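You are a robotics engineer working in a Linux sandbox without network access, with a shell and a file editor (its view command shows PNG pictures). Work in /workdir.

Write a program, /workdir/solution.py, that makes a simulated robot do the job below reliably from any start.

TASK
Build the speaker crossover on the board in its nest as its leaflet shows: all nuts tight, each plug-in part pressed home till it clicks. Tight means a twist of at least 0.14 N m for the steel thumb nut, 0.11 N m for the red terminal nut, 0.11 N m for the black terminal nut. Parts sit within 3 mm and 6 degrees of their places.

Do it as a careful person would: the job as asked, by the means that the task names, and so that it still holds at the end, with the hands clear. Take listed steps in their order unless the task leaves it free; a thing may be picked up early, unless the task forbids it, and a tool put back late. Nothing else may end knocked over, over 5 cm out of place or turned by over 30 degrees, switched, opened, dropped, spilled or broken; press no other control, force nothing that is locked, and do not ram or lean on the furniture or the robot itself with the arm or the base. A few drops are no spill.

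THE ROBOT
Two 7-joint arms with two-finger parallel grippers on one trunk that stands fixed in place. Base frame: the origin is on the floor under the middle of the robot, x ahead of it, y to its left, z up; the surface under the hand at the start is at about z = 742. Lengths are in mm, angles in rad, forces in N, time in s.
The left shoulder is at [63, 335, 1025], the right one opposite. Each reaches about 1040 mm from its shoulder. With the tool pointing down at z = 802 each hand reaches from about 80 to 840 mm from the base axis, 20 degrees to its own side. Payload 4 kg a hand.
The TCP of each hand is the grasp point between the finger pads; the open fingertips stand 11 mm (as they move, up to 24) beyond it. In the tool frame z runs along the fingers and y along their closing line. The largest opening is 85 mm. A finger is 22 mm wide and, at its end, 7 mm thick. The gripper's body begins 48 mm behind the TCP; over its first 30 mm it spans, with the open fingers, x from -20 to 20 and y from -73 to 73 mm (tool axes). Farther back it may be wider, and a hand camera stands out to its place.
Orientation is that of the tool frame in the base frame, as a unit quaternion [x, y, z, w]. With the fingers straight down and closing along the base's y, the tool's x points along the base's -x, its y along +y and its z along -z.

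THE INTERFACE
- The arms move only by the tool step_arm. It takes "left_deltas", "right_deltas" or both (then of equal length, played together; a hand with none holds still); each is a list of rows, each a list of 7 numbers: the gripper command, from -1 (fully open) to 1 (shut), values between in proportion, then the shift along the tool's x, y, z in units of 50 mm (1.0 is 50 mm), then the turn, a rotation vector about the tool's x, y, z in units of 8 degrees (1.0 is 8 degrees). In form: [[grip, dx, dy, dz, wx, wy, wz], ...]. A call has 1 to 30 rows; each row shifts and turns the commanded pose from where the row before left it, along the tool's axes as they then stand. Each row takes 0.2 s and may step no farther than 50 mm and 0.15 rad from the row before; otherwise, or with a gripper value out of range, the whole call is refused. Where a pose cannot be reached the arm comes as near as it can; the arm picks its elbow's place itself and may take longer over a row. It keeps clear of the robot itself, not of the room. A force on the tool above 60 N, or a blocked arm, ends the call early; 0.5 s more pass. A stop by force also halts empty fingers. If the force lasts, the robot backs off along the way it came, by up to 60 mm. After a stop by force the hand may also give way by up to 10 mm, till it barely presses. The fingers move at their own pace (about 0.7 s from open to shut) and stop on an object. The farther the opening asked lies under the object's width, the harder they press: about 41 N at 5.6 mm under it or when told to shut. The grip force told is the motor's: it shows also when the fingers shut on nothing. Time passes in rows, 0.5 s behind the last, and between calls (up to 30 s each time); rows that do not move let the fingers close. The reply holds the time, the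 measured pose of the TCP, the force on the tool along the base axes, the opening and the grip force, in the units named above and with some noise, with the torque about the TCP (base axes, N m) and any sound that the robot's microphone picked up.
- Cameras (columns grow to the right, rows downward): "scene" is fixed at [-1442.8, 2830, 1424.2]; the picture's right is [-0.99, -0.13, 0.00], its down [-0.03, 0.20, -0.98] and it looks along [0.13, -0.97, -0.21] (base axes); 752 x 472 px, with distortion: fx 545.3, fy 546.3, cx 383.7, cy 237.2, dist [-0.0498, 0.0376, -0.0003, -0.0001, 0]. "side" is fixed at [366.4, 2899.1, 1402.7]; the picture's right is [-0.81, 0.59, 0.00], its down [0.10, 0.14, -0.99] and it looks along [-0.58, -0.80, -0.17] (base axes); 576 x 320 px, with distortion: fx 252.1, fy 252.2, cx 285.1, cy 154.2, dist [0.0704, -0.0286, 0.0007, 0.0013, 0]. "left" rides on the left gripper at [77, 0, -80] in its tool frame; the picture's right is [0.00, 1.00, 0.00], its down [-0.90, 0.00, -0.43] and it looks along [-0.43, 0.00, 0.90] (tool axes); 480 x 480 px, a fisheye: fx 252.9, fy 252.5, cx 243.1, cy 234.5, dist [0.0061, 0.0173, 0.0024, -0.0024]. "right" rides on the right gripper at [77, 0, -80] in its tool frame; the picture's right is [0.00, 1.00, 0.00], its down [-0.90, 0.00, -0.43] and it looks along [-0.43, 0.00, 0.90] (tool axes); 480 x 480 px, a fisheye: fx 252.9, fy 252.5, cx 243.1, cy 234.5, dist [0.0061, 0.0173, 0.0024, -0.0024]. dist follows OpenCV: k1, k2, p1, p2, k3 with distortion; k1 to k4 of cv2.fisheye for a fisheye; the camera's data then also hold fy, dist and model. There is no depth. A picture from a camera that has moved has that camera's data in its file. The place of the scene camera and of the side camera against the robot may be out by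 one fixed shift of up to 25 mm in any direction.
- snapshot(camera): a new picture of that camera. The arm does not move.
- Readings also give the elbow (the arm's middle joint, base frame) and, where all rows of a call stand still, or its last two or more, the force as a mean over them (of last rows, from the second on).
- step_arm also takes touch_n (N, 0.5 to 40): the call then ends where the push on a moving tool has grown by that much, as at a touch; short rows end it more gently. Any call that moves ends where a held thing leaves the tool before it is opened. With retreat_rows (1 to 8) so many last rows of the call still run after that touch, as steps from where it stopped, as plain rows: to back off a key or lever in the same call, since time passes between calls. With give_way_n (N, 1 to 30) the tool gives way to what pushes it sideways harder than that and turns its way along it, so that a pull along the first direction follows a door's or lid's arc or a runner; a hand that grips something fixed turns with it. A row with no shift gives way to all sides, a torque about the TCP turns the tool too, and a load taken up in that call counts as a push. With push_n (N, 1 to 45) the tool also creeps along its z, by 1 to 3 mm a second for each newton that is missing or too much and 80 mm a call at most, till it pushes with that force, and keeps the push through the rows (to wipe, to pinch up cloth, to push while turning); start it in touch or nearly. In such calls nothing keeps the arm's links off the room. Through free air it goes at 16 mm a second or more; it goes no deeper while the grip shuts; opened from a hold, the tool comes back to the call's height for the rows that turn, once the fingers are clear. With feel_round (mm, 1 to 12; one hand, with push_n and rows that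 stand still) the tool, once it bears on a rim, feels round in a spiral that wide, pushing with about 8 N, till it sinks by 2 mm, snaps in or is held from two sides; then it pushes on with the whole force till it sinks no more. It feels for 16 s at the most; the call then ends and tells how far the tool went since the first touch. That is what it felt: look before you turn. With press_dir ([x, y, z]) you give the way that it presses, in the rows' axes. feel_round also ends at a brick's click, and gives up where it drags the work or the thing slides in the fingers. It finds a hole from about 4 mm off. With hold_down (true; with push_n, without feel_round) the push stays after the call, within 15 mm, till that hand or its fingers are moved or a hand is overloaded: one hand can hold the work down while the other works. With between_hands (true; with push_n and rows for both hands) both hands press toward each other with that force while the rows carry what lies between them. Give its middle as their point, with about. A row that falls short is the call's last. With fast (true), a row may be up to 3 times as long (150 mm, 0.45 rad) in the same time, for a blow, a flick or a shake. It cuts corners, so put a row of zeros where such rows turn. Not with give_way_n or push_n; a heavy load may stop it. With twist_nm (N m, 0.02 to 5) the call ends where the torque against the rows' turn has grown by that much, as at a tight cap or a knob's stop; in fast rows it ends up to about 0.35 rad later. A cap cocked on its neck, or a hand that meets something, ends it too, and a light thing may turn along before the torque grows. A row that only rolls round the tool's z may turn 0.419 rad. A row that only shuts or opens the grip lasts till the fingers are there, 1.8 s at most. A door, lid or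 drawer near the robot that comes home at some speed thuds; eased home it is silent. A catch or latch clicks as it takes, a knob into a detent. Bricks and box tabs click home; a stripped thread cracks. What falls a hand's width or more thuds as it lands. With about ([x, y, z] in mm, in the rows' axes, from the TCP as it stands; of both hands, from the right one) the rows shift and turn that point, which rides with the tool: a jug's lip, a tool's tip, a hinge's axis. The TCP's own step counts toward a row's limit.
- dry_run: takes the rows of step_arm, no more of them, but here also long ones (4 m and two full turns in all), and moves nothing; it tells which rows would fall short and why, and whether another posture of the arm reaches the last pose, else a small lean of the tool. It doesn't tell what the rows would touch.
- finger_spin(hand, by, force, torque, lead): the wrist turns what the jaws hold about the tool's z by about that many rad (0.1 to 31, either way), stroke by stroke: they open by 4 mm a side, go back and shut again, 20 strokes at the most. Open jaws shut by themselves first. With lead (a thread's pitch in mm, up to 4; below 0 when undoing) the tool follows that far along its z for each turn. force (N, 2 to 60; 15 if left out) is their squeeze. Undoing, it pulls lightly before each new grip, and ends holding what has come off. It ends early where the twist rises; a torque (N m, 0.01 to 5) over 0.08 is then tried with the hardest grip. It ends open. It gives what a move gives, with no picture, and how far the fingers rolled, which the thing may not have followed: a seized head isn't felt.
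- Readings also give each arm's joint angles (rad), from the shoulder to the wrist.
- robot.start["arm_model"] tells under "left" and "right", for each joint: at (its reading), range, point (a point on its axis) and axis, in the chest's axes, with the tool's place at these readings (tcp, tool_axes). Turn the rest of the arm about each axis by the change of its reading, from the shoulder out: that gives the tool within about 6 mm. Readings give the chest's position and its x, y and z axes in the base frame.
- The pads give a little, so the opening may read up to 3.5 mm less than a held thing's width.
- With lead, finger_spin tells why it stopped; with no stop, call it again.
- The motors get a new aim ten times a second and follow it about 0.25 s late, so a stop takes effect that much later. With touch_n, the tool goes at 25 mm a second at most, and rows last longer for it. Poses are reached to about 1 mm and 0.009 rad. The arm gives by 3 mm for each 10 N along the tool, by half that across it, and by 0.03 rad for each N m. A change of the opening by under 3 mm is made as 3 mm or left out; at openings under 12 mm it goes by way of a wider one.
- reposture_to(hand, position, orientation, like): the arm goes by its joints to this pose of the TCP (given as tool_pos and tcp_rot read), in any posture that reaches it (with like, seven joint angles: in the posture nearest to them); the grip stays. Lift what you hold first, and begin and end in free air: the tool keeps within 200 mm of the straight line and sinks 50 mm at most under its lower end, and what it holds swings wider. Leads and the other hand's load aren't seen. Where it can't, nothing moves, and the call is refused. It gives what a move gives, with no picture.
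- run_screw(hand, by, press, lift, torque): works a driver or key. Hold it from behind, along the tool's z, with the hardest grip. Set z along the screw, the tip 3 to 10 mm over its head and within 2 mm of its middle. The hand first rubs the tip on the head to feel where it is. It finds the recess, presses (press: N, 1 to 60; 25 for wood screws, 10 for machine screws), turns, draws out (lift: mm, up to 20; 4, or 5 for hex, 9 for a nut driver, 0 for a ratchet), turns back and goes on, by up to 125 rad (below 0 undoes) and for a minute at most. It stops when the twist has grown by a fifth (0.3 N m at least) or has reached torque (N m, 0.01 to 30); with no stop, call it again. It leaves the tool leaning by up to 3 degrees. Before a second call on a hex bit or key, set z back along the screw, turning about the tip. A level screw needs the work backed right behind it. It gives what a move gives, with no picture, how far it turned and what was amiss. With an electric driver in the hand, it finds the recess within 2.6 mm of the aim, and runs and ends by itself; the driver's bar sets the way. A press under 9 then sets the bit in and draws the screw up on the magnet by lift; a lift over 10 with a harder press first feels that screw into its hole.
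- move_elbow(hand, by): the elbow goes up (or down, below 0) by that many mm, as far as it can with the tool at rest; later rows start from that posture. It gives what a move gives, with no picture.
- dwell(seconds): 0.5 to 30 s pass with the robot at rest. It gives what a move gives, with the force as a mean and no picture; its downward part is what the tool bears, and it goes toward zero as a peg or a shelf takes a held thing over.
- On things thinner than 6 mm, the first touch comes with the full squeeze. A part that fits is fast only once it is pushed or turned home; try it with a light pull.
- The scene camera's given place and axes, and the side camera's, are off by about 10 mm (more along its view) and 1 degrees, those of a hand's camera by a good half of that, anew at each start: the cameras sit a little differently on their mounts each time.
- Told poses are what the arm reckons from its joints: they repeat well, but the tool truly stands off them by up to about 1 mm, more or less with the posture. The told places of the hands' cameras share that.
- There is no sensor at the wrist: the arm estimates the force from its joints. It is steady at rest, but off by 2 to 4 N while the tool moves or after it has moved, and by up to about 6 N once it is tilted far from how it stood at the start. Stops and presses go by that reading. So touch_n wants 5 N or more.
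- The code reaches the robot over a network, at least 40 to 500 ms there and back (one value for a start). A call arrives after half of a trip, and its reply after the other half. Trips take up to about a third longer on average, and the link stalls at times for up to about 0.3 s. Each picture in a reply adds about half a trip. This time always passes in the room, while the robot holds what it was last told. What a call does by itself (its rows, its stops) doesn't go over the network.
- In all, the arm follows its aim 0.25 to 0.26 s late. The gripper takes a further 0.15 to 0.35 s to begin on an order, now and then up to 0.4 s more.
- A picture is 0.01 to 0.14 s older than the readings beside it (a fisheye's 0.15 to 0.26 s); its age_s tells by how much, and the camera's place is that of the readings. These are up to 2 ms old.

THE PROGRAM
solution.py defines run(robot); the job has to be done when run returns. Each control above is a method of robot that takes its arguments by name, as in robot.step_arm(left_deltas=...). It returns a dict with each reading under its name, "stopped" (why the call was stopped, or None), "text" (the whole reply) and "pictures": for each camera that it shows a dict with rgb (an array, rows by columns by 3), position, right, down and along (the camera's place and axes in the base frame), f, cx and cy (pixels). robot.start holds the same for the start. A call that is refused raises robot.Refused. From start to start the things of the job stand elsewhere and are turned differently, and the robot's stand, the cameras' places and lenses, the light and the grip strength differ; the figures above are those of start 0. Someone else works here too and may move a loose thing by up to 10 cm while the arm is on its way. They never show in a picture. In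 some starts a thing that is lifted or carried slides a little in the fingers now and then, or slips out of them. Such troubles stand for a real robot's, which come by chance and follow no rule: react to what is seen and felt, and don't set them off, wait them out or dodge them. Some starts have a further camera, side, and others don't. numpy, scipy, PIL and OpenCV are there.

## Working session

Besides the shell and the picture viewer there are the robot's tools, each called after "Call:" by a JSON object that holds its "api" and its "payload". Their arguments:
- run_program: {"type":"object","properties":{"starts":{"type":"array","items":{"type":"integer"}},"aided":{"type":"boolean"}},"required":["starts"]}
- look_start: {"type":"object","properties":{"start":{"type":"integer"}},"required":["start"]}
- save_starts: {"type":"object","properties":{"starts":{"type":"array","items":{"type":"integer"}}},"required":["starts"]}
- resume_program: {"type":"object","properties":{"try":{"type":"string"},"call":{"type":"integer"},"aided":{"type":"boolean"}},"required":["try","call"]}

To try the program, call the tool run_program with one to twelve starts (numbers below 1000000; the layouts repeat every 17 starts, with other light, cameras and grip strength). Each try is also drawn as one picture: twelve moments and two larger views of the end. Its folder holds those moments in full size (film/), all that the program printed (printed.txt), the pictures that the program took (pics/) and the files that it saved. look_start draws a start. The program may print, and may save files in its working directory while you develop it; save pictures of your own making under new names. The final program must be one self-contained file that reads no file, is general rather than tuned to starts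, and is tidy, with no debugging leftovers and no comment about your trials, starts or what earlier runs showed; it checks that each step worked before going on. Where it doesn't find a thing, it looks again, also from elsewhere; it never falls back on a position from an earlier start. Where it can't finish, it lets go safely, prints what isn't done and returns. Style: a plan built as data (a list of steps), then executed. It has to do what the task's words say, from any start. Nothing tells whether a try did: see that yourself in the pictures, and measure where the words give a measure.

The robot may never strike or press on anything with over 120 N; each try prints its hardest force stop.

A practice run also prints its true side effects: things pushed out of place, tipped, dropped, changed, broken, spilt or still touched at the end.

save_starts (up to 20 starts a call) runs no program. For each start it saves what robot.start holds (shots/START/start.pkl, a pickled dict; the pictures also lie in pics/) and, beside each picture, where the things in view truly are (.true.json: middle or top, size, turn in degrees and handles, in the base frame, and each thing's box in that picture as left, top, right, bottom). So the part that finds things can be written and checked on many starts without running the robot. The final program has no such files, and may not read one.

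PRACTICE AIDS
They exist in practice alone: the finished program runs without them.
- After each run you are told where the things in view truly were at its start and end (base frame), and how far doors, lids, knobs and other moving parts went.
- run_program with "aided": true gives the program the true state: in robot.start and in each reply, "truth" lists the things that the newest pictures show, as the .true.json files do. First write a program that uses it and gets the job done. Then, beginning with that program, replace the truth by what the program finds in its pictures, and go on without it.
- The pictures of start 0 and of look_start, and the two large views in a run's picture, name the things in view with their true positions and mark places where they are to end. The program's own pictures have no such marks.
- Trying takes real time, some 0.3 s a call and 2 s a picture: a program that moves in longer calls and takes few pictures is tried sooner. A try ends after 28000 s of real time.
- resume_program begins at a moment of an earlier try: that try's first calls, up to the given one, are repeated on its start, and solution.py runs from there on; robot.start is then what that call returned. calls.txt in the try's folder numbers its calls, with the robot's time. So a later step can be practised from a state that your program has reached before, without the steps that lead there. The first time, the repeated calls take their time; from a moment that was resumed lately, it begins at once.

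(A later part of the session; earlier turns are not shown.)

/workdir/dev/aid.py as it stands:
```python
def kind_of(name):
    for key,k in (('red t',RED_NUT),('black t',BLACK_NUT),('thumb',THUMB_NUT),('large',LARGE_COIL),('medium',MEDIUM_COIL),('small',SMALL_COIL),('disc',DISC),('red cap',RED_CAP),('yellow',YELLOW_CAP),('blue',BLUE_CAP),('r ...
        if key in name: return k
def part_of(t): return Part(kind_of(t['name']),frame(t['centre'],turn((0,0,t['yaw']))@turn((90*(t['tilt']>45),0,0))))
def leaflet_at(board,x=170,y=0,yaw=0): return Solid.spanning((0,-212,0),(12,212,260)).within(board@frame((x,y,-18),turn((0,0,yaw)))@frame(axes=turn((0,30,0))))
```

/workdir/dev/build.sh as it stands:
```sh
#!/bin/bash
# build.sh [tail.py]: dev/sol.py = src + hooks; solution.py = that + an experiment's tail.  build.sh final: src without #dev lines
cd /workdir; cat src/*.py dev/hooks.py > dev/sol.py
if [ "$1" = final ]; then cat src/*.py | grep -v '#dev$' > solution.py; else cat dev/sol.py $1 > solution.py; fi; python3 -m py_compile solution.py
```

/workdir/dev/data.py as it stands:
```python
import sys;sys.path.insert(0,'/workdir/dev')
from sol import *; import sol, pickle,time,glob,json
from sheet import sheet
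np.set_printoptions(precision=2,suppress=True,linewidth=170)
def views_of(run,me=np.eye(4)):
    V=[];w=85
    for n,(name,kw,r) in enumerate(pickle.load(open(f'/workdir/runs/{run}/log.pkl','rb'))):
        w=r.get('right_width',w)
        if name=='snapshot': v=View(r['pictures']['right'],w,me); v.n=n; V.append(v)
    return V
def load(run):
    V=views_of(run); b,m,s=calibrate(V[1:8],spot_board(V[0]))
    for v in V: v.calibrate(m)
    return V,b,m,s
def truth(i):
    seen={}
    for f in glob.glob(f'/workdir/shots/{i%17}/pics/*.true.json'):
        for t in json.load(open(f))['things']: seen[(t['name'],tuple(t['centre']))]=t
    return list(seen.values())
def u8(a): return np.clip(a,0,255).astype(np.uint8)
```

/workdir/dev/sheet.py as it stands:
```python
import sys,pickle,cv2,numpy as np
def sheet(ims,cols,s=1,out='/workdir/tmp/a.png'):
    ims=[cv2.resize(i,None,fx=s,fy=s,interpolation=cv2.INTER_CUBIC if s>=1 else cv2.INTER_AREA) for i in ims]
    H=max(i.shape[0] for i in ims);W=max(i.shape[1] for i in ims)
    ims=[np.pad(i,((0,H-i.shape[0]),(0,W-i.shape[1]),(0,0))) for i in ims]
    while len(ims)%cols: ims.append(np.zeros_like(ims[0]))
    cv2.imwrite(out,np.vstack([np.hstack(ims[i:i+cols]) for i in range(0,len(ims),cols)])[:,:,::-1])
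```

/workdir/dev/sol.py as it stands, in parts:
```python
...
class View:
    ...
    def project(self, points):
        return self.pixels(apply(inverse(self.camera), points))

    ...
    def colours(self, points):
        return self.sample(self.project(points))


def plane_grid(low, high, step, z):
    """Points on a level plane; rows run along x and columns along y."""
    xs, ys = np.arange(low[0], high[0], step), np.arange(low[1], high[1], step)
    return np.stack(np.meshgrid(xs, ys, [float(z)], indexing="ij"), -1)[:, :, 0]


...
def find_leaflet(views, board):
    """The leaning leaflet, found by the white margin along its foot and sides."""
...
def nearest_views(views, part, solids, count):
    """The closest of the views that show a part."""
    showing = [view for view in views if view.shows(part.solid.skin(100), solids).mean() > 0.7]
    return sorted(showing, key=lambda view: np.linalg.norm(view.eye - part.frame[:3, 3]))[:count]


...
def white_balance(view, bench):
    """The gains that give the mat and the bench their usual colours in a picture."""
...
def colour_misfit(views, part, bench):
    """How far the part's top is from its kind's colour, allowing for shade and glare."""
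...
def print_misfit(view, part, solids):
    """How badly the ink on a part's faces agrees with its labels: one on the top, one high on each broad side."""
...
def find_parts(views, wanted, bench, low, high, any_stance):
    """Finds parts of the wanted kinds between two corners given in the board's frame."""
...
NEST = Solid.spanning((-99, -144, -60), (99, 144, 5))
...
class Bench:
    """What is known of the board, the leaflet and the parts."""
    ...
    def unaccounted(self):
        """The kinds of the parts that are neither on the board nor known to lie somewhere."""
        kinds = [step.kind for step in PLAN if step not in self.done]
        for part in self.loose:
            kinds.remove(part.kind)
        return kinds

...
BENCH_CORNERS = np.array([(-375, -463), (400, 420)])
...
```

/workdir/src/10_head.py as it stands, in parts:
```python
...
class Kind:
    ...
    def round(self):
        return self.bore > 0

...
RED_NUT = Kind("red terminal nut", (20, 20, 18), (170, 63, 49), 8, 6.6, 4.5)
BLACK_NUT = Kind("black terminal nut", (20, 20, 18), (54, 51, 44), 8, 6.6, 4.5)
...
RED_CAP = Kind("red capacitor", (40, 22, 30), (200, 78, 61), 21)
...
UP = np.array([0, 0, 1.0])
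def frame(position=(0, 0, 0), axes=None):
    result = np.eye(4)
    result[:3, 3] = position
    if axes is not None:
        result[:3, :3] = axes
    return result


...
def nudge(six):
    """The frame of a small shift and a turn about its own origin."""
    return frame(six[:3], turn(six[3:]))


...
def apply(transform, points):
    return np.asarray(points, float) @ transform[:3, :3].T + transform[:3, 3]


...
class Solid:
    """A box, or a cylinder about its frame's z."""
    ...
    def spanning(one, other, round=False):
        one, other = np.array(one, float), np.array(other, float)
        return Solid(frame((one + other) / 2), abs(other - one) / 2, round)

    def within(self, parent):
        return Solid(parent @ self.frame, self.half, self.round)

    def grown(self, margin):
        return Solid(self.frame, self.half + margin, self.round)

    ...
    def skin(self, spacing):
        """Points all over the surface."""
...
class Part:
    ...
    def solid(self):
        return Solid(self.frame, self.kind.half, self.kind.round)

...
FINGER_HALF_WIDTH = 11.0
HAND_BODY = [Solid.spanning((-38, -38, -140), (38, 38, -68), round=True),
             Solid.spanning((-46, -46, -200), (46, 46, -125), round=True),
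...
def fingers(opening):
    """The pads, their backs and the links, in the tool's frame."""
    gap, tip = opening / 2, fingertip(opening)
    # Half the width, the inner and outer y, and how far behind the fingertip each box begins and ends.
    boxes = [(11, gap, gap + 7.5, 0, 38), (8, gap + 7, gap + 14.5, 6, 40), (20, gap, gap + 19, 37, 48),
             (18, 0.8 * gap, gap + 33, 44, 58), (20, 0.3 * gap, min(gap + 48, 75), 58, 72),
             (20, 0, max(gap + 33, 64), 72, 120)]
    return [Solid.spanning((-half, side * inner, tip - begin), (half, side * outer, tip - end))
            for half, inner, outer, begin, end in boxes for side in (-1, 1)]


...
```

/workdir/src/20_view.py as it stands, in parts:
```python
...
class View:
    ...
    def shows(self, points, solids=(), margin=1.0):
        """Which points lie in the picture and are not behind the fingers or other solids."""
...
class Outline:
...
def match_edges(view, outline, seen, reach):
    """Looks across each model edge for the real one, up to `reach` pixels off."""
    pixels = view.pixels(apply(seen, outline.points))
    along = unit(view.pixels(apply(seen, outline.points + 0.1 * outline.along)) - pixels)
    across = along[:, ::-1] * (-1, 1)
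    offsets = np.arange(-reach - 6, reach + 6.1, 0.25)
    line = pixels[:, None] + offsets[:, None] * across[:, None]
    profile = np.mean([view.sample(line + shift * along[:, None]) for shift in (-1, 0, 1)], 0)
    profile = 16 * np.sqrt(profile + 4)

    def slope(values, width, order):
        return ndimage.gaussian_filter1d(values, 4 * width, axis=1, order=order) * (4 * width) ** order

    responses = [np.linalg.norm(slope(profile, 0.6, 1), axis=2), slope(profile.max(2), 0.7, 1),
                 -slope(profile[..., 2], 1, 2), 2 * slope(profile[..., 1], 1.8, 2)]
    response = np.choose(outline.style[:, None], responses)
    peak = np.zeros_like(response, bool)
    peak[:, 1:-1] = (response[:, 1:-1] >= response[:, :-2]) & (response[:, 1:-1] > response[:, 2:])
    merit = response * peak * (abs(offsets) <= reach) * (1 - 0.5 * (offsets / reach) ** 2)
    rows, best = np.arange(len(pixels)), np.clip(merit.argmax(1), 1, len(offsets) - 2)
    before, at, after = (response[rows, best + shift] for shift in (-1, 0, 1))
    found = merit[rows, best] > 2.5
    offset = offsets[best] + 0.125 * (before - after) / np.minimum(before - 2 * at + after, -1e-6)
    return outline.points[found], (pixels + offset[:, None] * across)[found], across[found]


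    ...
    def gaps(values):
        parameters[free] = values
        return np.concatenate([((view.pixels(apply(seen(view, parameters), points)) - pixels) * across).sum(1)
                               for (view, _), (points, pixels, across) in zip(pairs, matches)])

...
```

View /workdir/tmp/a.png

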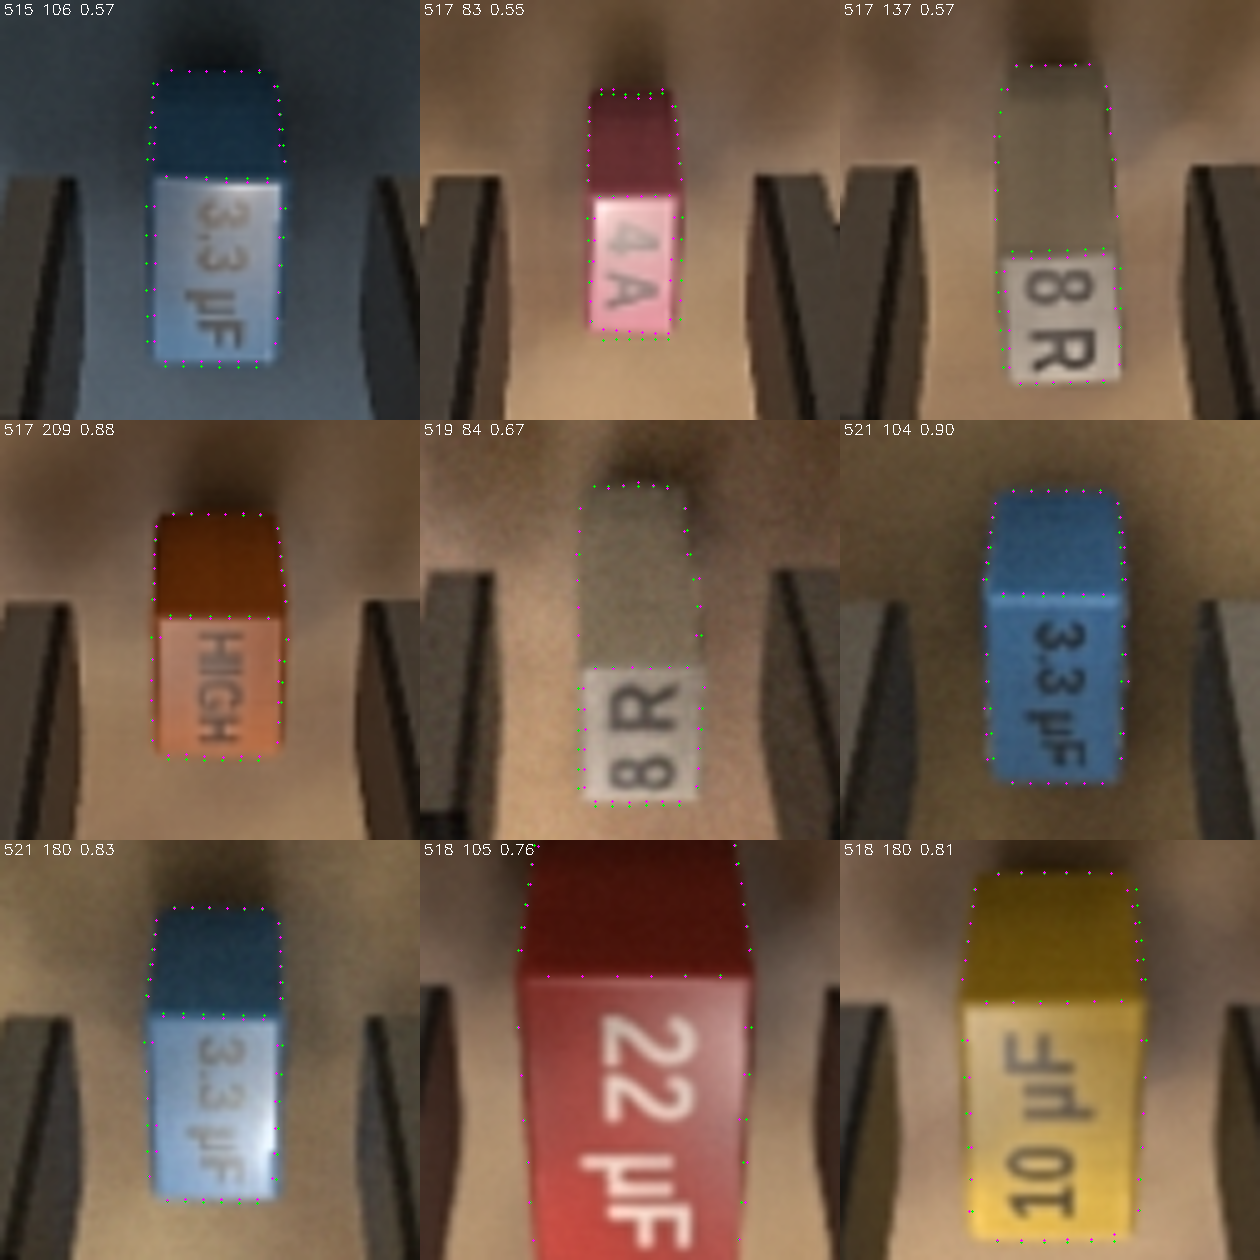

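```bash
cd /workdir && grep -h finger_spin runs/*/trace.txt | sed 's/^#[0-9]* //; s/too=//; s/con=/F/' | cut -c1-330 | awk '{k=$0; gsub(/[-0-9.]+/,"",k); if(c[k]++<4) print}' | head -40; python3 - <<'E'
import pickle
L=pickle.load(open('/workdir/runs/011_start510/log.pkl','rb'))
for n,(a,k,r) in enumerate(L):
    if a=='finger_spin' and r['stopped']: print(n,r['text'][r['text'].index('right_tool_pos'):]); print()
E
```

```text
t122.3 finger_spin {'hand': 'right', 'by': 9.42, 'force': 20, 'torque': 0.2, 'lead': 1.0} [505.9, -362.8, 806.9] F[0.8, 2.5, -2.4] wid=29.6 gri=0.0  {'fingers rolled': 9.425, 'strokes': 5}
t169.5 finger_spin {'hand': 'right', 'by': 9.42, 'force': 20, 'torque': 0.2, 'lead': 1.0} [505.8, -363.3, 805.6] F[1.2, 0.8, -1.7] wid=29.6 gri=0.0  {'fingers rolled': 9.425, 'strokes': 5}
t215.6 finger_spin {'hand': 'right', 'by': 9.42, 'force': 20, 'torque': 0.2, 'lead': 1.0} [505.9, -362.9, 804.7] F[1.4, -0.2, -1.0] wid=29.6 gri=0.1  {'fingers rolled': 9.425, 'strokes': 5}
t263.4 finger_spin {'hand': 'right', 'by': 9.42, 'force': 20, 'torque': 0.2, 'lead': 1.0} [506.6, -363.0, 802.9] F[0.6, 1.4, -1.5] wid=29.6 gri=0.0  {'fingers rolled': 9.425, 'strokes': 5}
t276.5 finger_spin {'hand': 'right', 'by': 9.42, 'force': 20, 'torque': 0.2, 'lead': 1.0} [506.6, -362.7, 803.1] F[1.4, 0.7, -0.5] wid=29.3 gri=0.0 the twist at the wrist rose to the torque asked for {'fingers rolled': 0.035, 'strokes': 2}
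t544.7 finger_spin {'hand': 'right', 'by': 25, 'force': 20, 'torque': 0.24, 'lead': 1.0} [616.1, -349.9, 821.9] F[0.5, 2.9, -1.5] wid=32.5 gri=0.2 the twist at the wrist rose to the torque asked for {'fingers rolled': 5.62, 'strokes': 4}
t63.0 finger_spin {'hand': 'right', 'by': 9, 'force': 20, 'torque': 0.2, 'lead': 1.0} [506.1, -362.6, 810.5] F[-1.9, 0.8, -1.8] wid=29.6 gri=0.2  {'head pan, tilt': [-0.572, 0.951], 'fingers rolled': 9.006, 'strokes': 4}
t69.4 finger_spin {'hand': 'right', 'by': 1, 'force': 20, 'torque': 0.3, 'lead': 1.0} [506.3, -362.6, 810.4] F[-0.4, 1.1, -1.5] wid=29.6 gri=0.1  {'head pan, tilt': [-0.572, 0.951], 'fingers rolled': 0.995, 'strokes': 1}
t77.2 finger_spin {'hand': 'right', 'by': 1, 'force': 20, 'torque': 0.4, 'lead': 1.0} [506.3, -362.7, 810.3] F[0.0, 0.1, -1.9] wid=29.6 gri=0.1  {'head pan, tilt': [-0.572, 0.951], 'fingers rolled': 0.995, 'strokes': 1}
t91.2 finger_spin {'hand': 'right', 'by': 1, 'force': 20, 'torque': 0.55, 'lead': 1.0} [506.5, -362.9, 810.6] F[-0.8, 0.1, -1.1] wid=29.6 gri=0.0  {'head pan, tilt': [-0.572, 0.951], 'fingers rolled': 0.995, 'strokes': 1}
t130.8 finger_spin {'hand': 'right', 'by': 25, 'force': 20, 'torque': 0.2, 'lead': 1.0} [506.8, -324.7, 814.8] F[0.8, -1.3, -0.5] wid=0.0 gri=35.5 the grip shut on nothing {'head pan, tilt': [-0.654, 0.808], 'fingers rolled': 3.665, 'strokes': 2}
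t133.1 finger_spin {'hand': 'right', 'by': 25, 'force': 20, 'torque': 0.2, 'lead': 1.0} [506.9, -324.7, 814.8] F[0.9, -1.3, -0.5] wid=0.0 gri=35.8 the jaws are shut, and hold nothing {'head pan, tilt': [-0.654, 0.808], 'fingers rolled': 0.0, 'strokes': 0}
t135.4 finger_spin {'hand': 'right', 'by': 25, 'force': 20, 'torque': 0.2, 'lead': 1.0} [506.8, -324.7, 814.7] F[0.8, -1.2, -0.5] wid=0.0 gri=35.5 the jaws are shut, and hold nothing {'head pan, tilt': [-0.654, 0.808], 'fingers rolled': 0.0, 'strokes': 0}
t96.8 finger_spin {'by': 25, 'force': 20, 'torque': 0.2, 'lead': 1.0} [505.8, -362.6, 808.7] F[0.6, -0.5, 0.3] wid=29.6 gri=0.0  {'fingers rolled': 16.406, 'strokes': 6}
t168.5 finger_spin {'by': 25, 'force': 20, 'torque': 0.2, 'lead': 1.0} [505.8, -363.2, 806.4] F[0.3, -0.1, -1.0] wid=29.6 gri=0.1  {'fingers rolled': 15.708, 'strokes': 6}
t207.3 finger_spin {'by': 25, 'force': 20, 'torque': 0.2, 'lead': 1.0} [506.1, -363.1, 806.4] F[0.1, -0.2, 0.6] wid=29.6 gri=0.0 the twist at the wrist rose to the torque asked for {'fingers rolled': 5.166, 'strokes': 4}
t221.7 finger_spin {'by': 1, 'force': 20, 'torque': 0.3, 'lead': 1.0} [505.7, -363.7, 806.6] F[-0.3, 1.9, -1.3] wid=30.4 gri=0.0 the twist at the wrist rose to the torque asked for {'fingers rolled': 0.035, 'strokes': 2}
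t232.2 finger_spin {'by': 1, 'force': 20, 'torque': 0.4, 'lead': 1.0} [506.2, -362.7, 806.6] F[0.8, 2.1, 0.7] wid=29.2 gri=0.1  {'fingers rolled': 0.995, 'strokes': 1}
t249.0 finger_spin {'by': 1, 'force': 20, 'torque': 0.55, 'lead': 1.0} [506.6, -362.7, 806.5] F[1.6, 0.2, -0.3] wid=29.6 gri=0.0  {'fingers rolled': 0.995, 'strokes': 1}
t256.3 finger_spin {'by': 25, 'force': 20, 'torque': 0.2, 'lead': 1.0} [616.1, -515.2, 816.9] F[0.0, -0.6, -1.4] wid=32.4 gri=0.0 the twist at the wrist rose to the torque asked for {'fingers rolled': 5.62, 'strokes': 4}
t201.2 finger_spin {'by': 25, 'force': 20, 'torque': 0.2, 'lead': 1.0} [505.7, -362.7, 806.1] F[-1.6, 1.4, -2.4] wid=29.7 gri=0.1 the twist at the wrist rose to the torque asked for {'fingers rolled': 5.166, 'strokes': 4}
t256.1 finger_spin {'by': 25, 'force': 20, 'torque': 0.2, 'lead': 1.0} [506.4, -327.8, 812.7] F[-1.4, 3.2, -1.0] wid=0.0 gri=33.4 the grip shut on nothing {'fingers rolled': 3.665, 'strokes': 2}
t185.1 finger_spin {'by': 25, 'force': 20, 'torque': 0.2, 'lead': 1.0} [510.3, -362.6, 814.3] F[1.5, -0.4, 0.2] wid=0.0 gri=31.5 the grip shut on nothing {'fingers rolled': 3.84, 'strokes': 2}
t187.3 finger_spin {'by': 25, 'force': 20, 'torque': 0.2, 'lead': 1.0} [510.3, -362.6, 814.3] F[1.4, -0.4, 0.2] wid=0.0 gri=31.7 the jaws are shut, and hold nothing {'fingers rolled': 0.0, 'strokes': 0}
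t189.4 finger_spin {'by': 25, 'force': 20, 'torque': 0.2, 'lead': 1.0} [510.3, -362.6, 814.3] F[1.4, -0.4, 0.2] wid=0.0 gri=31.1 the jaws are shut, and hold nothing {'fingers rolled': 0.0, 'strokes': 0}
t191.7 finger_spin {'by': 25, 'force': 20, 'torque': 0.2, 'lead': 1.0} [510.3, -362.6, 814.3] F[1.5, -0.3, 0.2] wid=0.0 gri=31.5 the jaws are shut, and hold nothing {'fingers rolled': 0.0, 'strokes': 0}
t193.8 finger_spin {'by': 1, 'force': 20, 'torque': 0.2, 'lead': 1.0} [510.3, -362.6, 814.3] F[1.4, -0.4, 0.2] wid=0.0 gri=31.4 the jaws are shut, and hold nothing {'fingers rolled': 0.0, 'strokes': 0}
t357.8 finger_spin {'by': 25, 'force': 20, 'torque': 0.2, 'lead': 1.0} [502.7, -325.2, 817.8] F[-0.2, 0.4, 0.4] wid=30.0 gri=0.1 it turns too hard, or the strokes slip, at about 0.08 N m {'fingers rolled': 3.944, 'strokes': 4}
91 right_tool_pos: [510.3, -362.6, 814.3]
right_tcp_rot: [0.939, -0.343, -0.012, 0.004]
right_contact_force: [1.5, -0.4, 0.2]
right_mean force: [1.43, -0.35, 0.17]
right_ft_torque: [-0.11, 0.19, 0.04]
right_width: 0.0
right_grip_force: 31.5
right_joint angles: [0.054, 0.648, 0.192, 1.787, -0.166, 0.749, -0.478]
right_elbow: [314.0, -322.1, 1359.9]
chest position: [-0.1, -0.1, 1024.8]
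chest axes: [[1.0, 0.0, 0.0], [0.0, 1.0, 0.0], [0.0, 0.0, 1.0]]
head pan, tilt: [-0.654, 0.935]
fingers rolled: 3.84
strokes: 2
stopped: the grip shut on nothing

92 right_tool_pos: [510.3, -362.6, 814.3]
right_tcp_rot: [0.939, -0.343, -0.012, 0.004]
right_contact_force: [1.4, -0.4, 0.2]
right_mean force: [1.42, -0.37, 0.17]
right_ft_torque: [-0.11, 0.19, 0.05]
right_width: 0.0
right_grip_force: 31.7
right_joint angles: [0.054, 0.648, 0.192, 1.787, -0.166, 0.749, -0.478]
right_elbow: [314.0, -322.1, 1359.9]
chest position: [-0.1, -0.1, 1024.8]
chest axes: [[1.0, 0.0, 0.0], [0.0, 1.0, 0.0], [0.0, 0.0, 1.0]]
head pan, tilt: [-0.654, 0.935]
fingers rolled: 0.0
strokes: 0
stopped: the jaws are shut, and hold nothing

93 right_tool_pos: [510.3, -362.6, 814.3]
right_tcp_rot: [0.939, -0.343, -0.012, 0.004]
right_contact_force: [1.4, -0.4, 0.2]
right_mean force: [1.41, -0.38, 0.18]
right_ft_torque: [-0.1, 0.18, 0.03]
right_width: 0.0
right_grip_force: 31.1
right_joint angles: [0.054, 0.648, 0.192, 1.787, -0.166, 0.749, -0.478]
right_elbow: [314.0, -322.1, 1359.9]
chest position: [-0.1, -0.1, 1024.8]
chest axes: [[1.0, 0.0, 0.0], [0.0, 1.0, 0.0], [0.0, 0.0, 1.0]]
head pan, tilt: [-0.654, 0.935]
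fingers rolled: 0.0
strokes: 0
stopped: the jaws are shut, and hold nothing

94 right_tool_pos: [510.3, -362.6, 814.3]
right_tcp_rot: [0.939, -0.343, -0.012, 0.004]
right_contact_force: [1.5, -0.3, 0.2]
right_mean force: [1.42, -0.36, 0.18]
right_ft_torque: [-0.13, 0.19, 0.04]
right_width: 0.0
right_grip_force: 31.5
right_joint angles: [0.054, 0.648, 0.192, 1.787, -0.166, 0.749, -0.478]
right_elbow: [314.0, -322.1, 1359.9]
chest position: [-0.1, -0.1, 1024.8]
chest axes: [[1.0, 0.0, 0.0], [0.0, 1.0, 0.0], [0.0, 0.0, 1.0]]
head pan, tilt: [-0.654, 0.935]
fingers rolled: 0.0
strokes: 0
stopped: the jaws are shut, and hold nothing

95 right_tool_pos: [510.3, -362.6, 814.3]
right_tcp_rot: [0.939, -0.343, -0.012, 0.004]
right_contact_force: [1.4, -0.4, 0.2]
right_mean force: [1.43, -0.36, 0.21]
right_ft_torque: [-0.1, 0.17, 0.04]
right_width: 0.0
right_grip_force: 31.4
right_joint angles: [0.054, 0.648, 0.192, 1.787, -0.166, 0.749, -0.478]
right_elbow: [314.0, -322.1, 1359.9]
chest position: [-0.1, -0.1, 1024.8]
chest axes: [[1.0, 0.0, 0.0], [0.0, 1.0, 0.0], [0.0, 0.0, 1.0]]
head pan, tilt: [-0.654, 0.935]
fingers rolled: 0.0
strokes: 0
stopped: the jaws are shut, and hold nothing

124 right_tool_pos: [502.7, -325.2, 817.8]
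right_tcp_rot: [0.979, -0.196, 0.061, -0.018]
right_contact_force: [-0.2, 0.4, 0.4]
right_mean force: [-0.15, 0.37, 0.65]
right_ft_torque: [-0.19, -0.01, -0.11]
right_width: 30.0
right_grip_force: 0.1
right_joint angles: [0.08, 0.557, 0.113, 1.972, -0.152, 0.494, -0.255]
right_elbow: [283.0, -317.1, 1382.1]
chest position: [-0.1, -0.1, 1024.8]
chest axes: [[1.0, 0.0, 0.0], [0.0, 1.0, 0.0], [0.0, 0.0, 1.0]]
head pan, tilt: [-0.654, 0.935]
fingers rolled: 3.944
strokes: 4
stopped: it turns too hard, or the strokes slip, at about 0.08 N m

125 right_tool_pos: [502.7, -325.2, 817.8]
right_tcp_rot: [0.979, -0.196, 0.061, -0.018]
right_contact_force: [0.2, -0.6, -0.2]
right_mean force: [0.23, -0.59, -0.11]
right_ft_torque: [0.0, 0.06, -0.09]
right_width: 0.0
right_grip_force: 31.7
right_joint angles: [0.08, 0.557, 0.113, 1.972, -0.152, 0.494, -0.255]
right_elbow: [283.0, -317.1, 1382.1]
chest position: [-0.1, -0.1, 1024.8]
chest axes: [[1.0, 0.0, 0.0], [0.0, 1.0, 0.0], [0.0, 0.0, 1.0]]
head pan, tilt: [-0.654, 0.935]
fingers rolled: 0.0
strokes: 0
stopped: the jaws are shut, and hold nothing

126 right_tool_pos: [502.7, -325.2, 817.8]
right_tcp_rot: [0.979, -0.196, 0.061, -0.018]
right_contact_force: [0.2, -0.6, -0.2]
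right_mean force: [0.24, -0.57, -0.16]
right_ft_torque: [-0.01, 0.07, -0.08]
right_width: 0.0
right_grip_force: 31.3
right_joint angles: [0.08, 0.557, 0.113, 1.972, -0.152, 0.494, -0.255]
right_elbow: [283.0, -317.1, 1382.1]
chest position: [-0.1, -0.1, 1024.8]
chest axes: [[1.0, 0.0, 0.0], [0.0, 1.0, 0.0], [0.0, 0.0, 1.0]]
head pan, tilt: [-0.654, 0.935]
fingers rolled: 0.0
strokes: 0
stopped: the jaws are shut, and hold nothing

127 right_tool_pos: [502.7, -325.2, 817.8]
right_tcp_rot: [0.979, -0.196, 0.061, -0.018]
right_contact_force: [0.2, -0.6, -0.1]
right_mean force: [0.25, -0.57, -0.17]
right_ft_torque: [0.0, 0.06, -0.09]
right_width: 0.0
right_grip_force: 31.4
right_joint angles: [0.08, 0.557, 0.113, 1.972, -0.152, 0.494, -0.255]
right_elbow: [283.0, -317.1, 1382.1]
chest position: [-0.1, -0.1, 1024.8]
chest axes: [[1.0, 0.0, 0.0], [0.0, 1.0, 0.0], [0.0, 0.0, 1.0]]
head pan, tilt: [-0.654, 0.935]
fingers rolled: 0.0
strokes: 0
stopped: the jaws are shut, and hold nothing
```

```bash
cd /workdir && python3 - <<'E'
p='src/20_view.py'; s=open(p).read()
s=s.replace('''    """Looks across each model edge for the real one, up to `reach` pixels off."""
    pixels = view.pixels(apply(seen, outline.points))
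''','''    """Looks across each model edge for the real one, up to `reach` steps off.

    A step is a pixel, or more where the edge is so near that its bevel shows.
    """
    pixels = view.pixels(apply(seen, outline.points))
    step = np.maximum(1, 160 / np.linalg.norm(apply(seen, outline.points), axis=1, keepdims=True))
''').replace("line = pixels[:, None] + offsets[:, None] * across[:, None]","line = pixels[:, None] + offsets[:, None] * (step * across)[:, None]")
s=s.replace("return outline.points[found], (pixels + offset[:, None] * across)[found], across[found]","return outline.points[found], (pixels + offset[:, None] * step * across)[found], (across / step)[found]")
open(p,'w').write(s)
E
dev/build.sh dev/x_mech5.py; python3 tmp/hold11.py | cut -c1-80 | paste -s -d' ' | sed 's/ \(5[0-9][0-9] [a-z]\)/\n\1/g' | tr -s ' ' | grep "tilt -\?[01] "
cat > tmp/find11.py <<'E'
import sys;sys.path.insert(0,'/workdir/dev')
from data import *
exec(open('dev/aid.py').read())
D=pickle.load(open('tmp/cal11.pkl','rb'))
for r in map(int,sys.argv[1:]):
    b,m=D[r]; V=views_of(f'011_start{r}',m)[8:17]; bench=Bench(b); bench.leaflet=find_leaflet(V,b); t0=time.time()
    F=find_parts(V,bench.unaccounted(),bench,*BENCH_CORNERS,any_stance=False); T=[part_of(t) for t in truth(r) if kind_of(t['name'])]
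    margins=[]; bad=[]
    for t in T:
        f=[p for p in F if p.kind is t.kind and np.linalg.norm(p.frame[:3,3]-t.frame[:3,3])<4]
        if not f: bad.append(('MISS',t,[(round(mm,2),p) for mm,p in find_parts.candidates if np.linalg.norm(p.frame[:3,3]-t.frame[:3,3])<8])); continue
        f=f[0]
        if not t.kind.round:
            if f.frame[:3,2]@t.frame[:3,2]<.9: bad.append(('TOP',f,t))
            near=nearest_views(V,f,[NEST.within(b)],4); l,_,h=t.kind.size
            M=sorted(sum(print_misfit(v,Part(f.kind,f.frame@nudge((0,0,0,0,a,0))),[NEST.within(b)]) for v in near) for a in range(0,360,90 if abs(l-h)<5 else 180))
            margins.append(M[1]-M[0])
    acc=min(p.stats[0] for p in F); rej=max([mm for mm,p in find_parts.candidates if all(t.solid.gaps(p.frame[:3,3])>2 for t in T)]+[0])
    print(r,len(F),len(T),'min merit %.2f false %.2f'%(acc,rej),'margins',np.sort(margins).round(3)[:4].tolist(),round(time.time()-t0),bad)
E
(python3 tmp/find11.py 510 511 512 513 514 515 > tmp/o1 2>&1 &  python3 tmp/find11.py 516 517 518 519 520 521 > tmp/o2 2>&1; wait); cat tmp/o1 tmp/o2
```

```text
510 black terminal nut w 19.5 tilt 0 raw [-0.5 0.02 25.42] 0.91 #85 z834 [ 0.27 0.29 -0.1 0.89] 0.92 40 #88 z822 [0.52 0.2 0.06 1.74] 0.88 40 #97 z814 [0. 0. 0. 0.] 0.0 2 #100 z864 [0. 0. 0. 0.] 0.0 2
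510 red terminal nut w 20.1 tilt 0 raw [ 0.37 -0.07 25.73] 0.91 #115 z833 [ 0.34 0.25 -0.04 0.9 ] 0.9 42 #118 z823 [0.47 0.3 0.1 1.59] 0.9 42 #129 z818 [-4.27 0.01 -0.08 0.13] 1.0 4 #132 z864 [-1.36 0. 0.09 0.03] 0.5 4
511 large coil w 55.2 tilt 0 raw [ 0.21 0.24 15.98] 0.86
512 medium coil w 43.7 tilt 0 raw [ 0.43 -0.45 19.18] 0.84
513 small coil w 33.6 tilt 0 raw [ 0.23 -0.07 20.59] 0.88
514 orange HIGH plug w 14.0 tilt 0 raw [ 0. -0.01 22.38] 0.91 #91 z813 [-0.39 0.18 0.01 -0.07] 0.9 20 #94 z802 [-0.05 0.13 0.17 1.26] 0.95 20
514 green LOW plug w 16.1 tilt 0 raw [-0.17 0.03 21.98] 0.95 #143 z812 [ 0.21 0.17 -0.07 0.32] 0.59 22 #146 z801 [0.63 0.17 0.17 1.64] 0.86 22
515 blue capacitor w 24.8 tilt 0 raw [-0.27 -0.09 19.86] 1.0 #70 z790 [-0.03 0.13 -0. -0.73] 0.67 18
515 blue capacitor w 13.9 tilt 0 raw [ 0.28 -0.2 22.48] 0.69 #113 z815 [-0.08 0.01 0.2 2.45] 0.87 30
516 blue capacitor w 14.0 tilt 0 raw [-0.21 0.49 22.64] 0.98 #90 z816 [ 0.57 -0.01 0.11 3.08] 0.93 30
517 pink fuse w 10.0 tilt 0 raw [-0.01 -0.01 22.06] 0.6 #90 z814 [ 0.75 -0.12 -0.11 2.37] 0.95 20 #93 z803 [ 0.67 -0.1 -0.08 2.09] 0.95 20
517 white resistor w 12.0 tilt 0 raw [ 1.19 0.17 18.46] 0.62 #144 z817 [ 0.1 0.07 -0.02 0.71] 0.8 20 #147 z806 [-0.43 -0.01 -0.09 3.04] 0.65 20
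517 orange HIGH plug w 20.0 tilt 0 raw [-0.13 -0.38 20.05] 1.0 #173 z789 [-0.02 0.15 -0. -0.94] 0.83 18
517 orange HIGH plug w 14.0 tilt 0 raw [ 0.08 0.09 22.37] 0.95 #216 z814 [0.55 0.12 0.18 3.02] 0.8 20 #219 z804 [0.43 0.1 0.1 2.42] 0.6 20
518 red capacitor w 22.0 tilt 0 raw [ 0.32 0.15 18.91] 0.79 #112 z816 [-0.88 -0.08 0.31 1.72] 0.84 32 #115 z806 [-0.49 0.05 0.28 2.63] 0.97 32
518 yellow capacitor w 18.0 tilt -1 raw [ 0.02 -0.36 20.3 ] 0.83 #187 z814 [-0.08 0.18 0.19 0.47] 0.93 30
519 white resistor w 11.9 tilt 0 raw [-0.35 -0.72 18.48] 0.83 #91 z816 [-0.82 0.09 -0. 0.47] 0.88 17 #94 z807 [-0.12 -0. 0. 2.7 ] 0.88 17
520 large coil w 56.0 tilt 0 raw [ 0.31 0.08 16.48] 0.77
521 blue capacitor w 24.8 tilt 0 raw [ 0.05 0.08 19.13] 1.0 #69 z788 [ 0.67 0.17 -0. -0.15] 0.94 18
521 blue capacitor w 14.0 tilt 0 raw [ 0.23 0.37 22.52] 0.93 #111 z815 [0.61 0.12 0.09 3.54] 0.9 30 #114 z801 [ 1.03 -0.08 0.09 0.62] 0.73 30
521 blue capacitor w 14.0 tilt 0 raw [-0.15 -0.27 21.96] 0.95 #187 z814 [-0.02 0.01 0.12 2.66] 0.93 30 #190 z800 [ 0.17 -0.07 0.09 -1.18] 0.9 30
510 20 16 min merit 1.29 false 1.55 margins [0.049, 0.134, 0.139, 0.166] 12 []
511 19 16 min merit 1.29 false 1.56 margins [0.11, 0.121, 0.126, 0.171] 12 [('MISS', <red terminal nut [ 305. -762.  749.] top=[0. 0. 1.] x=-160 []>, [(np.float64(1.42), <black terminal nut [ 306.2 -761.7  749.1] top=[0. 0. 1.] x=2 [0.65 0.84 1.15]>)])]
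512 20 16 min merit 1.30 false 1.55 margins [0.045, 0.09, 0.137, 0.143] 13 []
513 20 16 min merit 1.30 false 1.46 margins [0.071, 0.098, 0.126, 0.136] 13 []
514 19 16 min merit 1.10 false 1.44 margins [0.058, 0.09, 0.092, 0.159] 14 [('MISS', <red capacitor [ 568. -602.  753.] top=[-0.07  1.    0.  ] x=-176 []>, [])]
515 20 16 min merit 1.17 false 1.49 margins [0.103, 0.108, 0.116, 0.134] 12 []
516 20 16 min merit 1.20 false 1.49 margins [0.061, 0.1, 0.112, 0.154] 12 []
517 20 16 min merit 1.23 false 1.52 margins [0.105, 0.111, 0.139, 0.157] 12 []
518 20 16 min merit 1.37 false 1.63 margins [0.064, 0.09, 0.09, 0.132] 13 []
519 20 16 min merit 1.21 false 1.52 margins [0.085, 0.09, 0.095, 0.117] 12 []
520 20 16 min merit 1.25 false 1.47 margins [0.109, 0.112, 0.128, 0.15] 12 []
521 20 16 min merit 1.34 false 1.62 margins [0.093, 0.109, 0.124, 0.126] 13 []
```

```bash
cd /workdir && cat > tmp/miss.py <<'E'
import sys;sys.path.insert(0,'/workdir/dev')
from data import *
exec(open('dev/aid.py').read())
D=pickle.load(open('tmp/cal11.pkl','rb'))
ims=[]
for r,K in ((511,RED_NUT),(514,RED_CAP),(511,BLACK_NUT)):
    b,m=D[r]; V=views_of(f'011_start{r}',m)[8:17]; bench=Bench(b)
    ts=[part_of(t) for t in truth(r) if kind_of(t['name']) is K]
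    if not ts: continue
    p=ts[0]; near=nearest_views(V,p,[NEST.within(b)],4)
    print(r,p,[ (k.name,round(colour_misfit(near,Part(k,p.frame),bench),2)) for k in (K,BLACK_NUT,RED_NUT)])
    pts=p.solid.grown(-2).skin(4); pts=pts[pts[:,2]>pts[:,2].max()-2]+2*UP
    for v in near:
        print('   ',np.median(v.colours(pts),0),white_balance(v,bench),np.linalg.norm(v.eye-p.frame[:3,3]))
        c=v.project(p.frame[:3,3]).astype(int); R=40; rgb=np.pad(v.rgb,((R,R),(R,R),(0,0))); ims.append(u8(rgb[c[1]:c[1]+2*R,c[0]:c[0]+2*R]))
    ims+= [ims[-1]*0]*(4-len(near))
sheet(ims,4,3)
E
python3 tmp/miss.py
```

```text
511 <red terminal nut [ 305. -762.  749.] top=[0. 0. 1.] x=-160 []> [('red terminal nut', np.float64(5.94)), ('black terminal nut', np.float64(1.16)), ('red terminal nut', np.float64(5.94))]
    [138.92  54.65  43.18] [1.18 1.14 1.05] 288.4561113494235
    [139.9   48.41  37.2 ] [1.23 1.2  1.17] 366.14298904288313
    [132.34  50.7   37.98] [1.15 1.12 1.02] 418.2162731009492
    [32.64 29.17 24.29] [1.3  1.27 1.26] 508.550480286642
514 <red capacitor [ 568. -602.  753.] top=[-0.07  1.    0.  ] x=-176 []> [('red capacitor', np.float64(3.64)), ('black terminal nut', np.float64(1.43)), ('red terminal nut', np.float64(5.55))]
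    [198.13 128.91 120.04] [1.3  1.25 1.2 ] 307.0404645823568
    [156.78  59.21  52.75] [1.17 1.14 1.1 ] 307.6207954774715
    [80.96 61.77 54.31] [1.2  1.17 1.12] 352.627166980716
511 <black terminal nut [ 704. -613.  751.] top=[0. 0. 1.] x=0 []> [('black terminal nut', np.float64(0.44)), ('black terminal nut', np.float64(0.44)), ('red terminal nut', np.float64(5.96))]
    [99.7  96.62 92.63] [1.3  1.27 1.26] 300.49178581396956
    [42.95 41.58 38.06] [1.22 1.22 1.22] 318.2443975645593
    [50.   49.19 47.58] [1.23 1.2  1.17] 341.86448158516924
    [46.89 46.12 43.32] [1.14 1.1  1.06] 357.98957543128944
```

View /workdir/tmp/a.png

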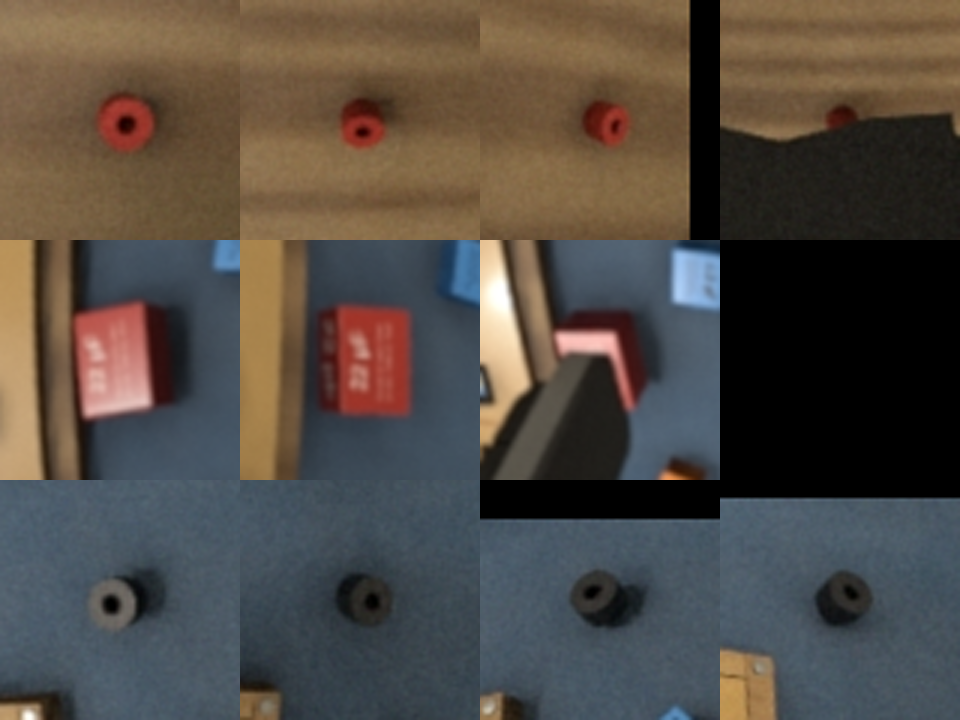

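```bash
cd /workdir && python3 - <<'E'
p='src/10_head.py'; s=open(p).read()
s=s.replace("""             (20, 0, max(gap + 33, 64), 72, 120)]
    return [Solid.spanning((-half, side * inner, tip - begin), (half, side * outer, tip - end))
            for half, inner, outer, begin, end in boxes for side in (-1, 1)]
""","""             (20, 0, max(gap + 33, 64), 72, 120)]
    return [Solid.spanning((-half, side * inner, tip - begin), (half, side * outer, tip - end))
            for half, inner, outer, begin, end in boxes for side in (-1, 1)] + [PALM]
""").replace("""HAND_BODY = [""","""PALM = Solid.spanning((-30, -22, -100), (30, 22, -60))
HAND_BODY = [""")
open(p,'w').write(s)
E
dev/build.sh dev/x_mech5.py; cat > tmp/mask.py <<'E'
import sys;sys.path.insert(0,'/workdir/dev')
from data import *
D=pickle.load(open('tmp/cal11.pkl','rb'))
ims=[]
for r,ns in ((511,(12,14)),(518,(12,18,25))):
    b,m=D[r]; V=views_of(f'011_start{r}',m)
    for v in [V[n] for n in ns]+([V[-1]] if r==511 else []):
        g=plane_grid((-900,-900),(900,900),3,0).reshape(-1,3); P=apply(v.camera,g+(0,0,330)); P=P[::1]
        sh=v.shows(P); px=np.rint(v.project(P)).astype(int); ok=((px>=0)&(px<480)).all(1)
        M=np.zeros((480,480),np.uint8); M[px[ok&sh,1],px[ok&sh,0]]=1; M=cv2.morphologyEx(M,cv2.MORPH_CLOSE,np.ones((4,4)))
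        im=u8(v.rgb*1.5); im[cv2.morphologyEx(M,cv2.MORPH_GRADIENT,np.ones((2,2)))>0]=(0,255,0); ims.append(im[150:])
sheet(ims,3)
E
python3 tmp/mask.py
```

```text
(no output)
```

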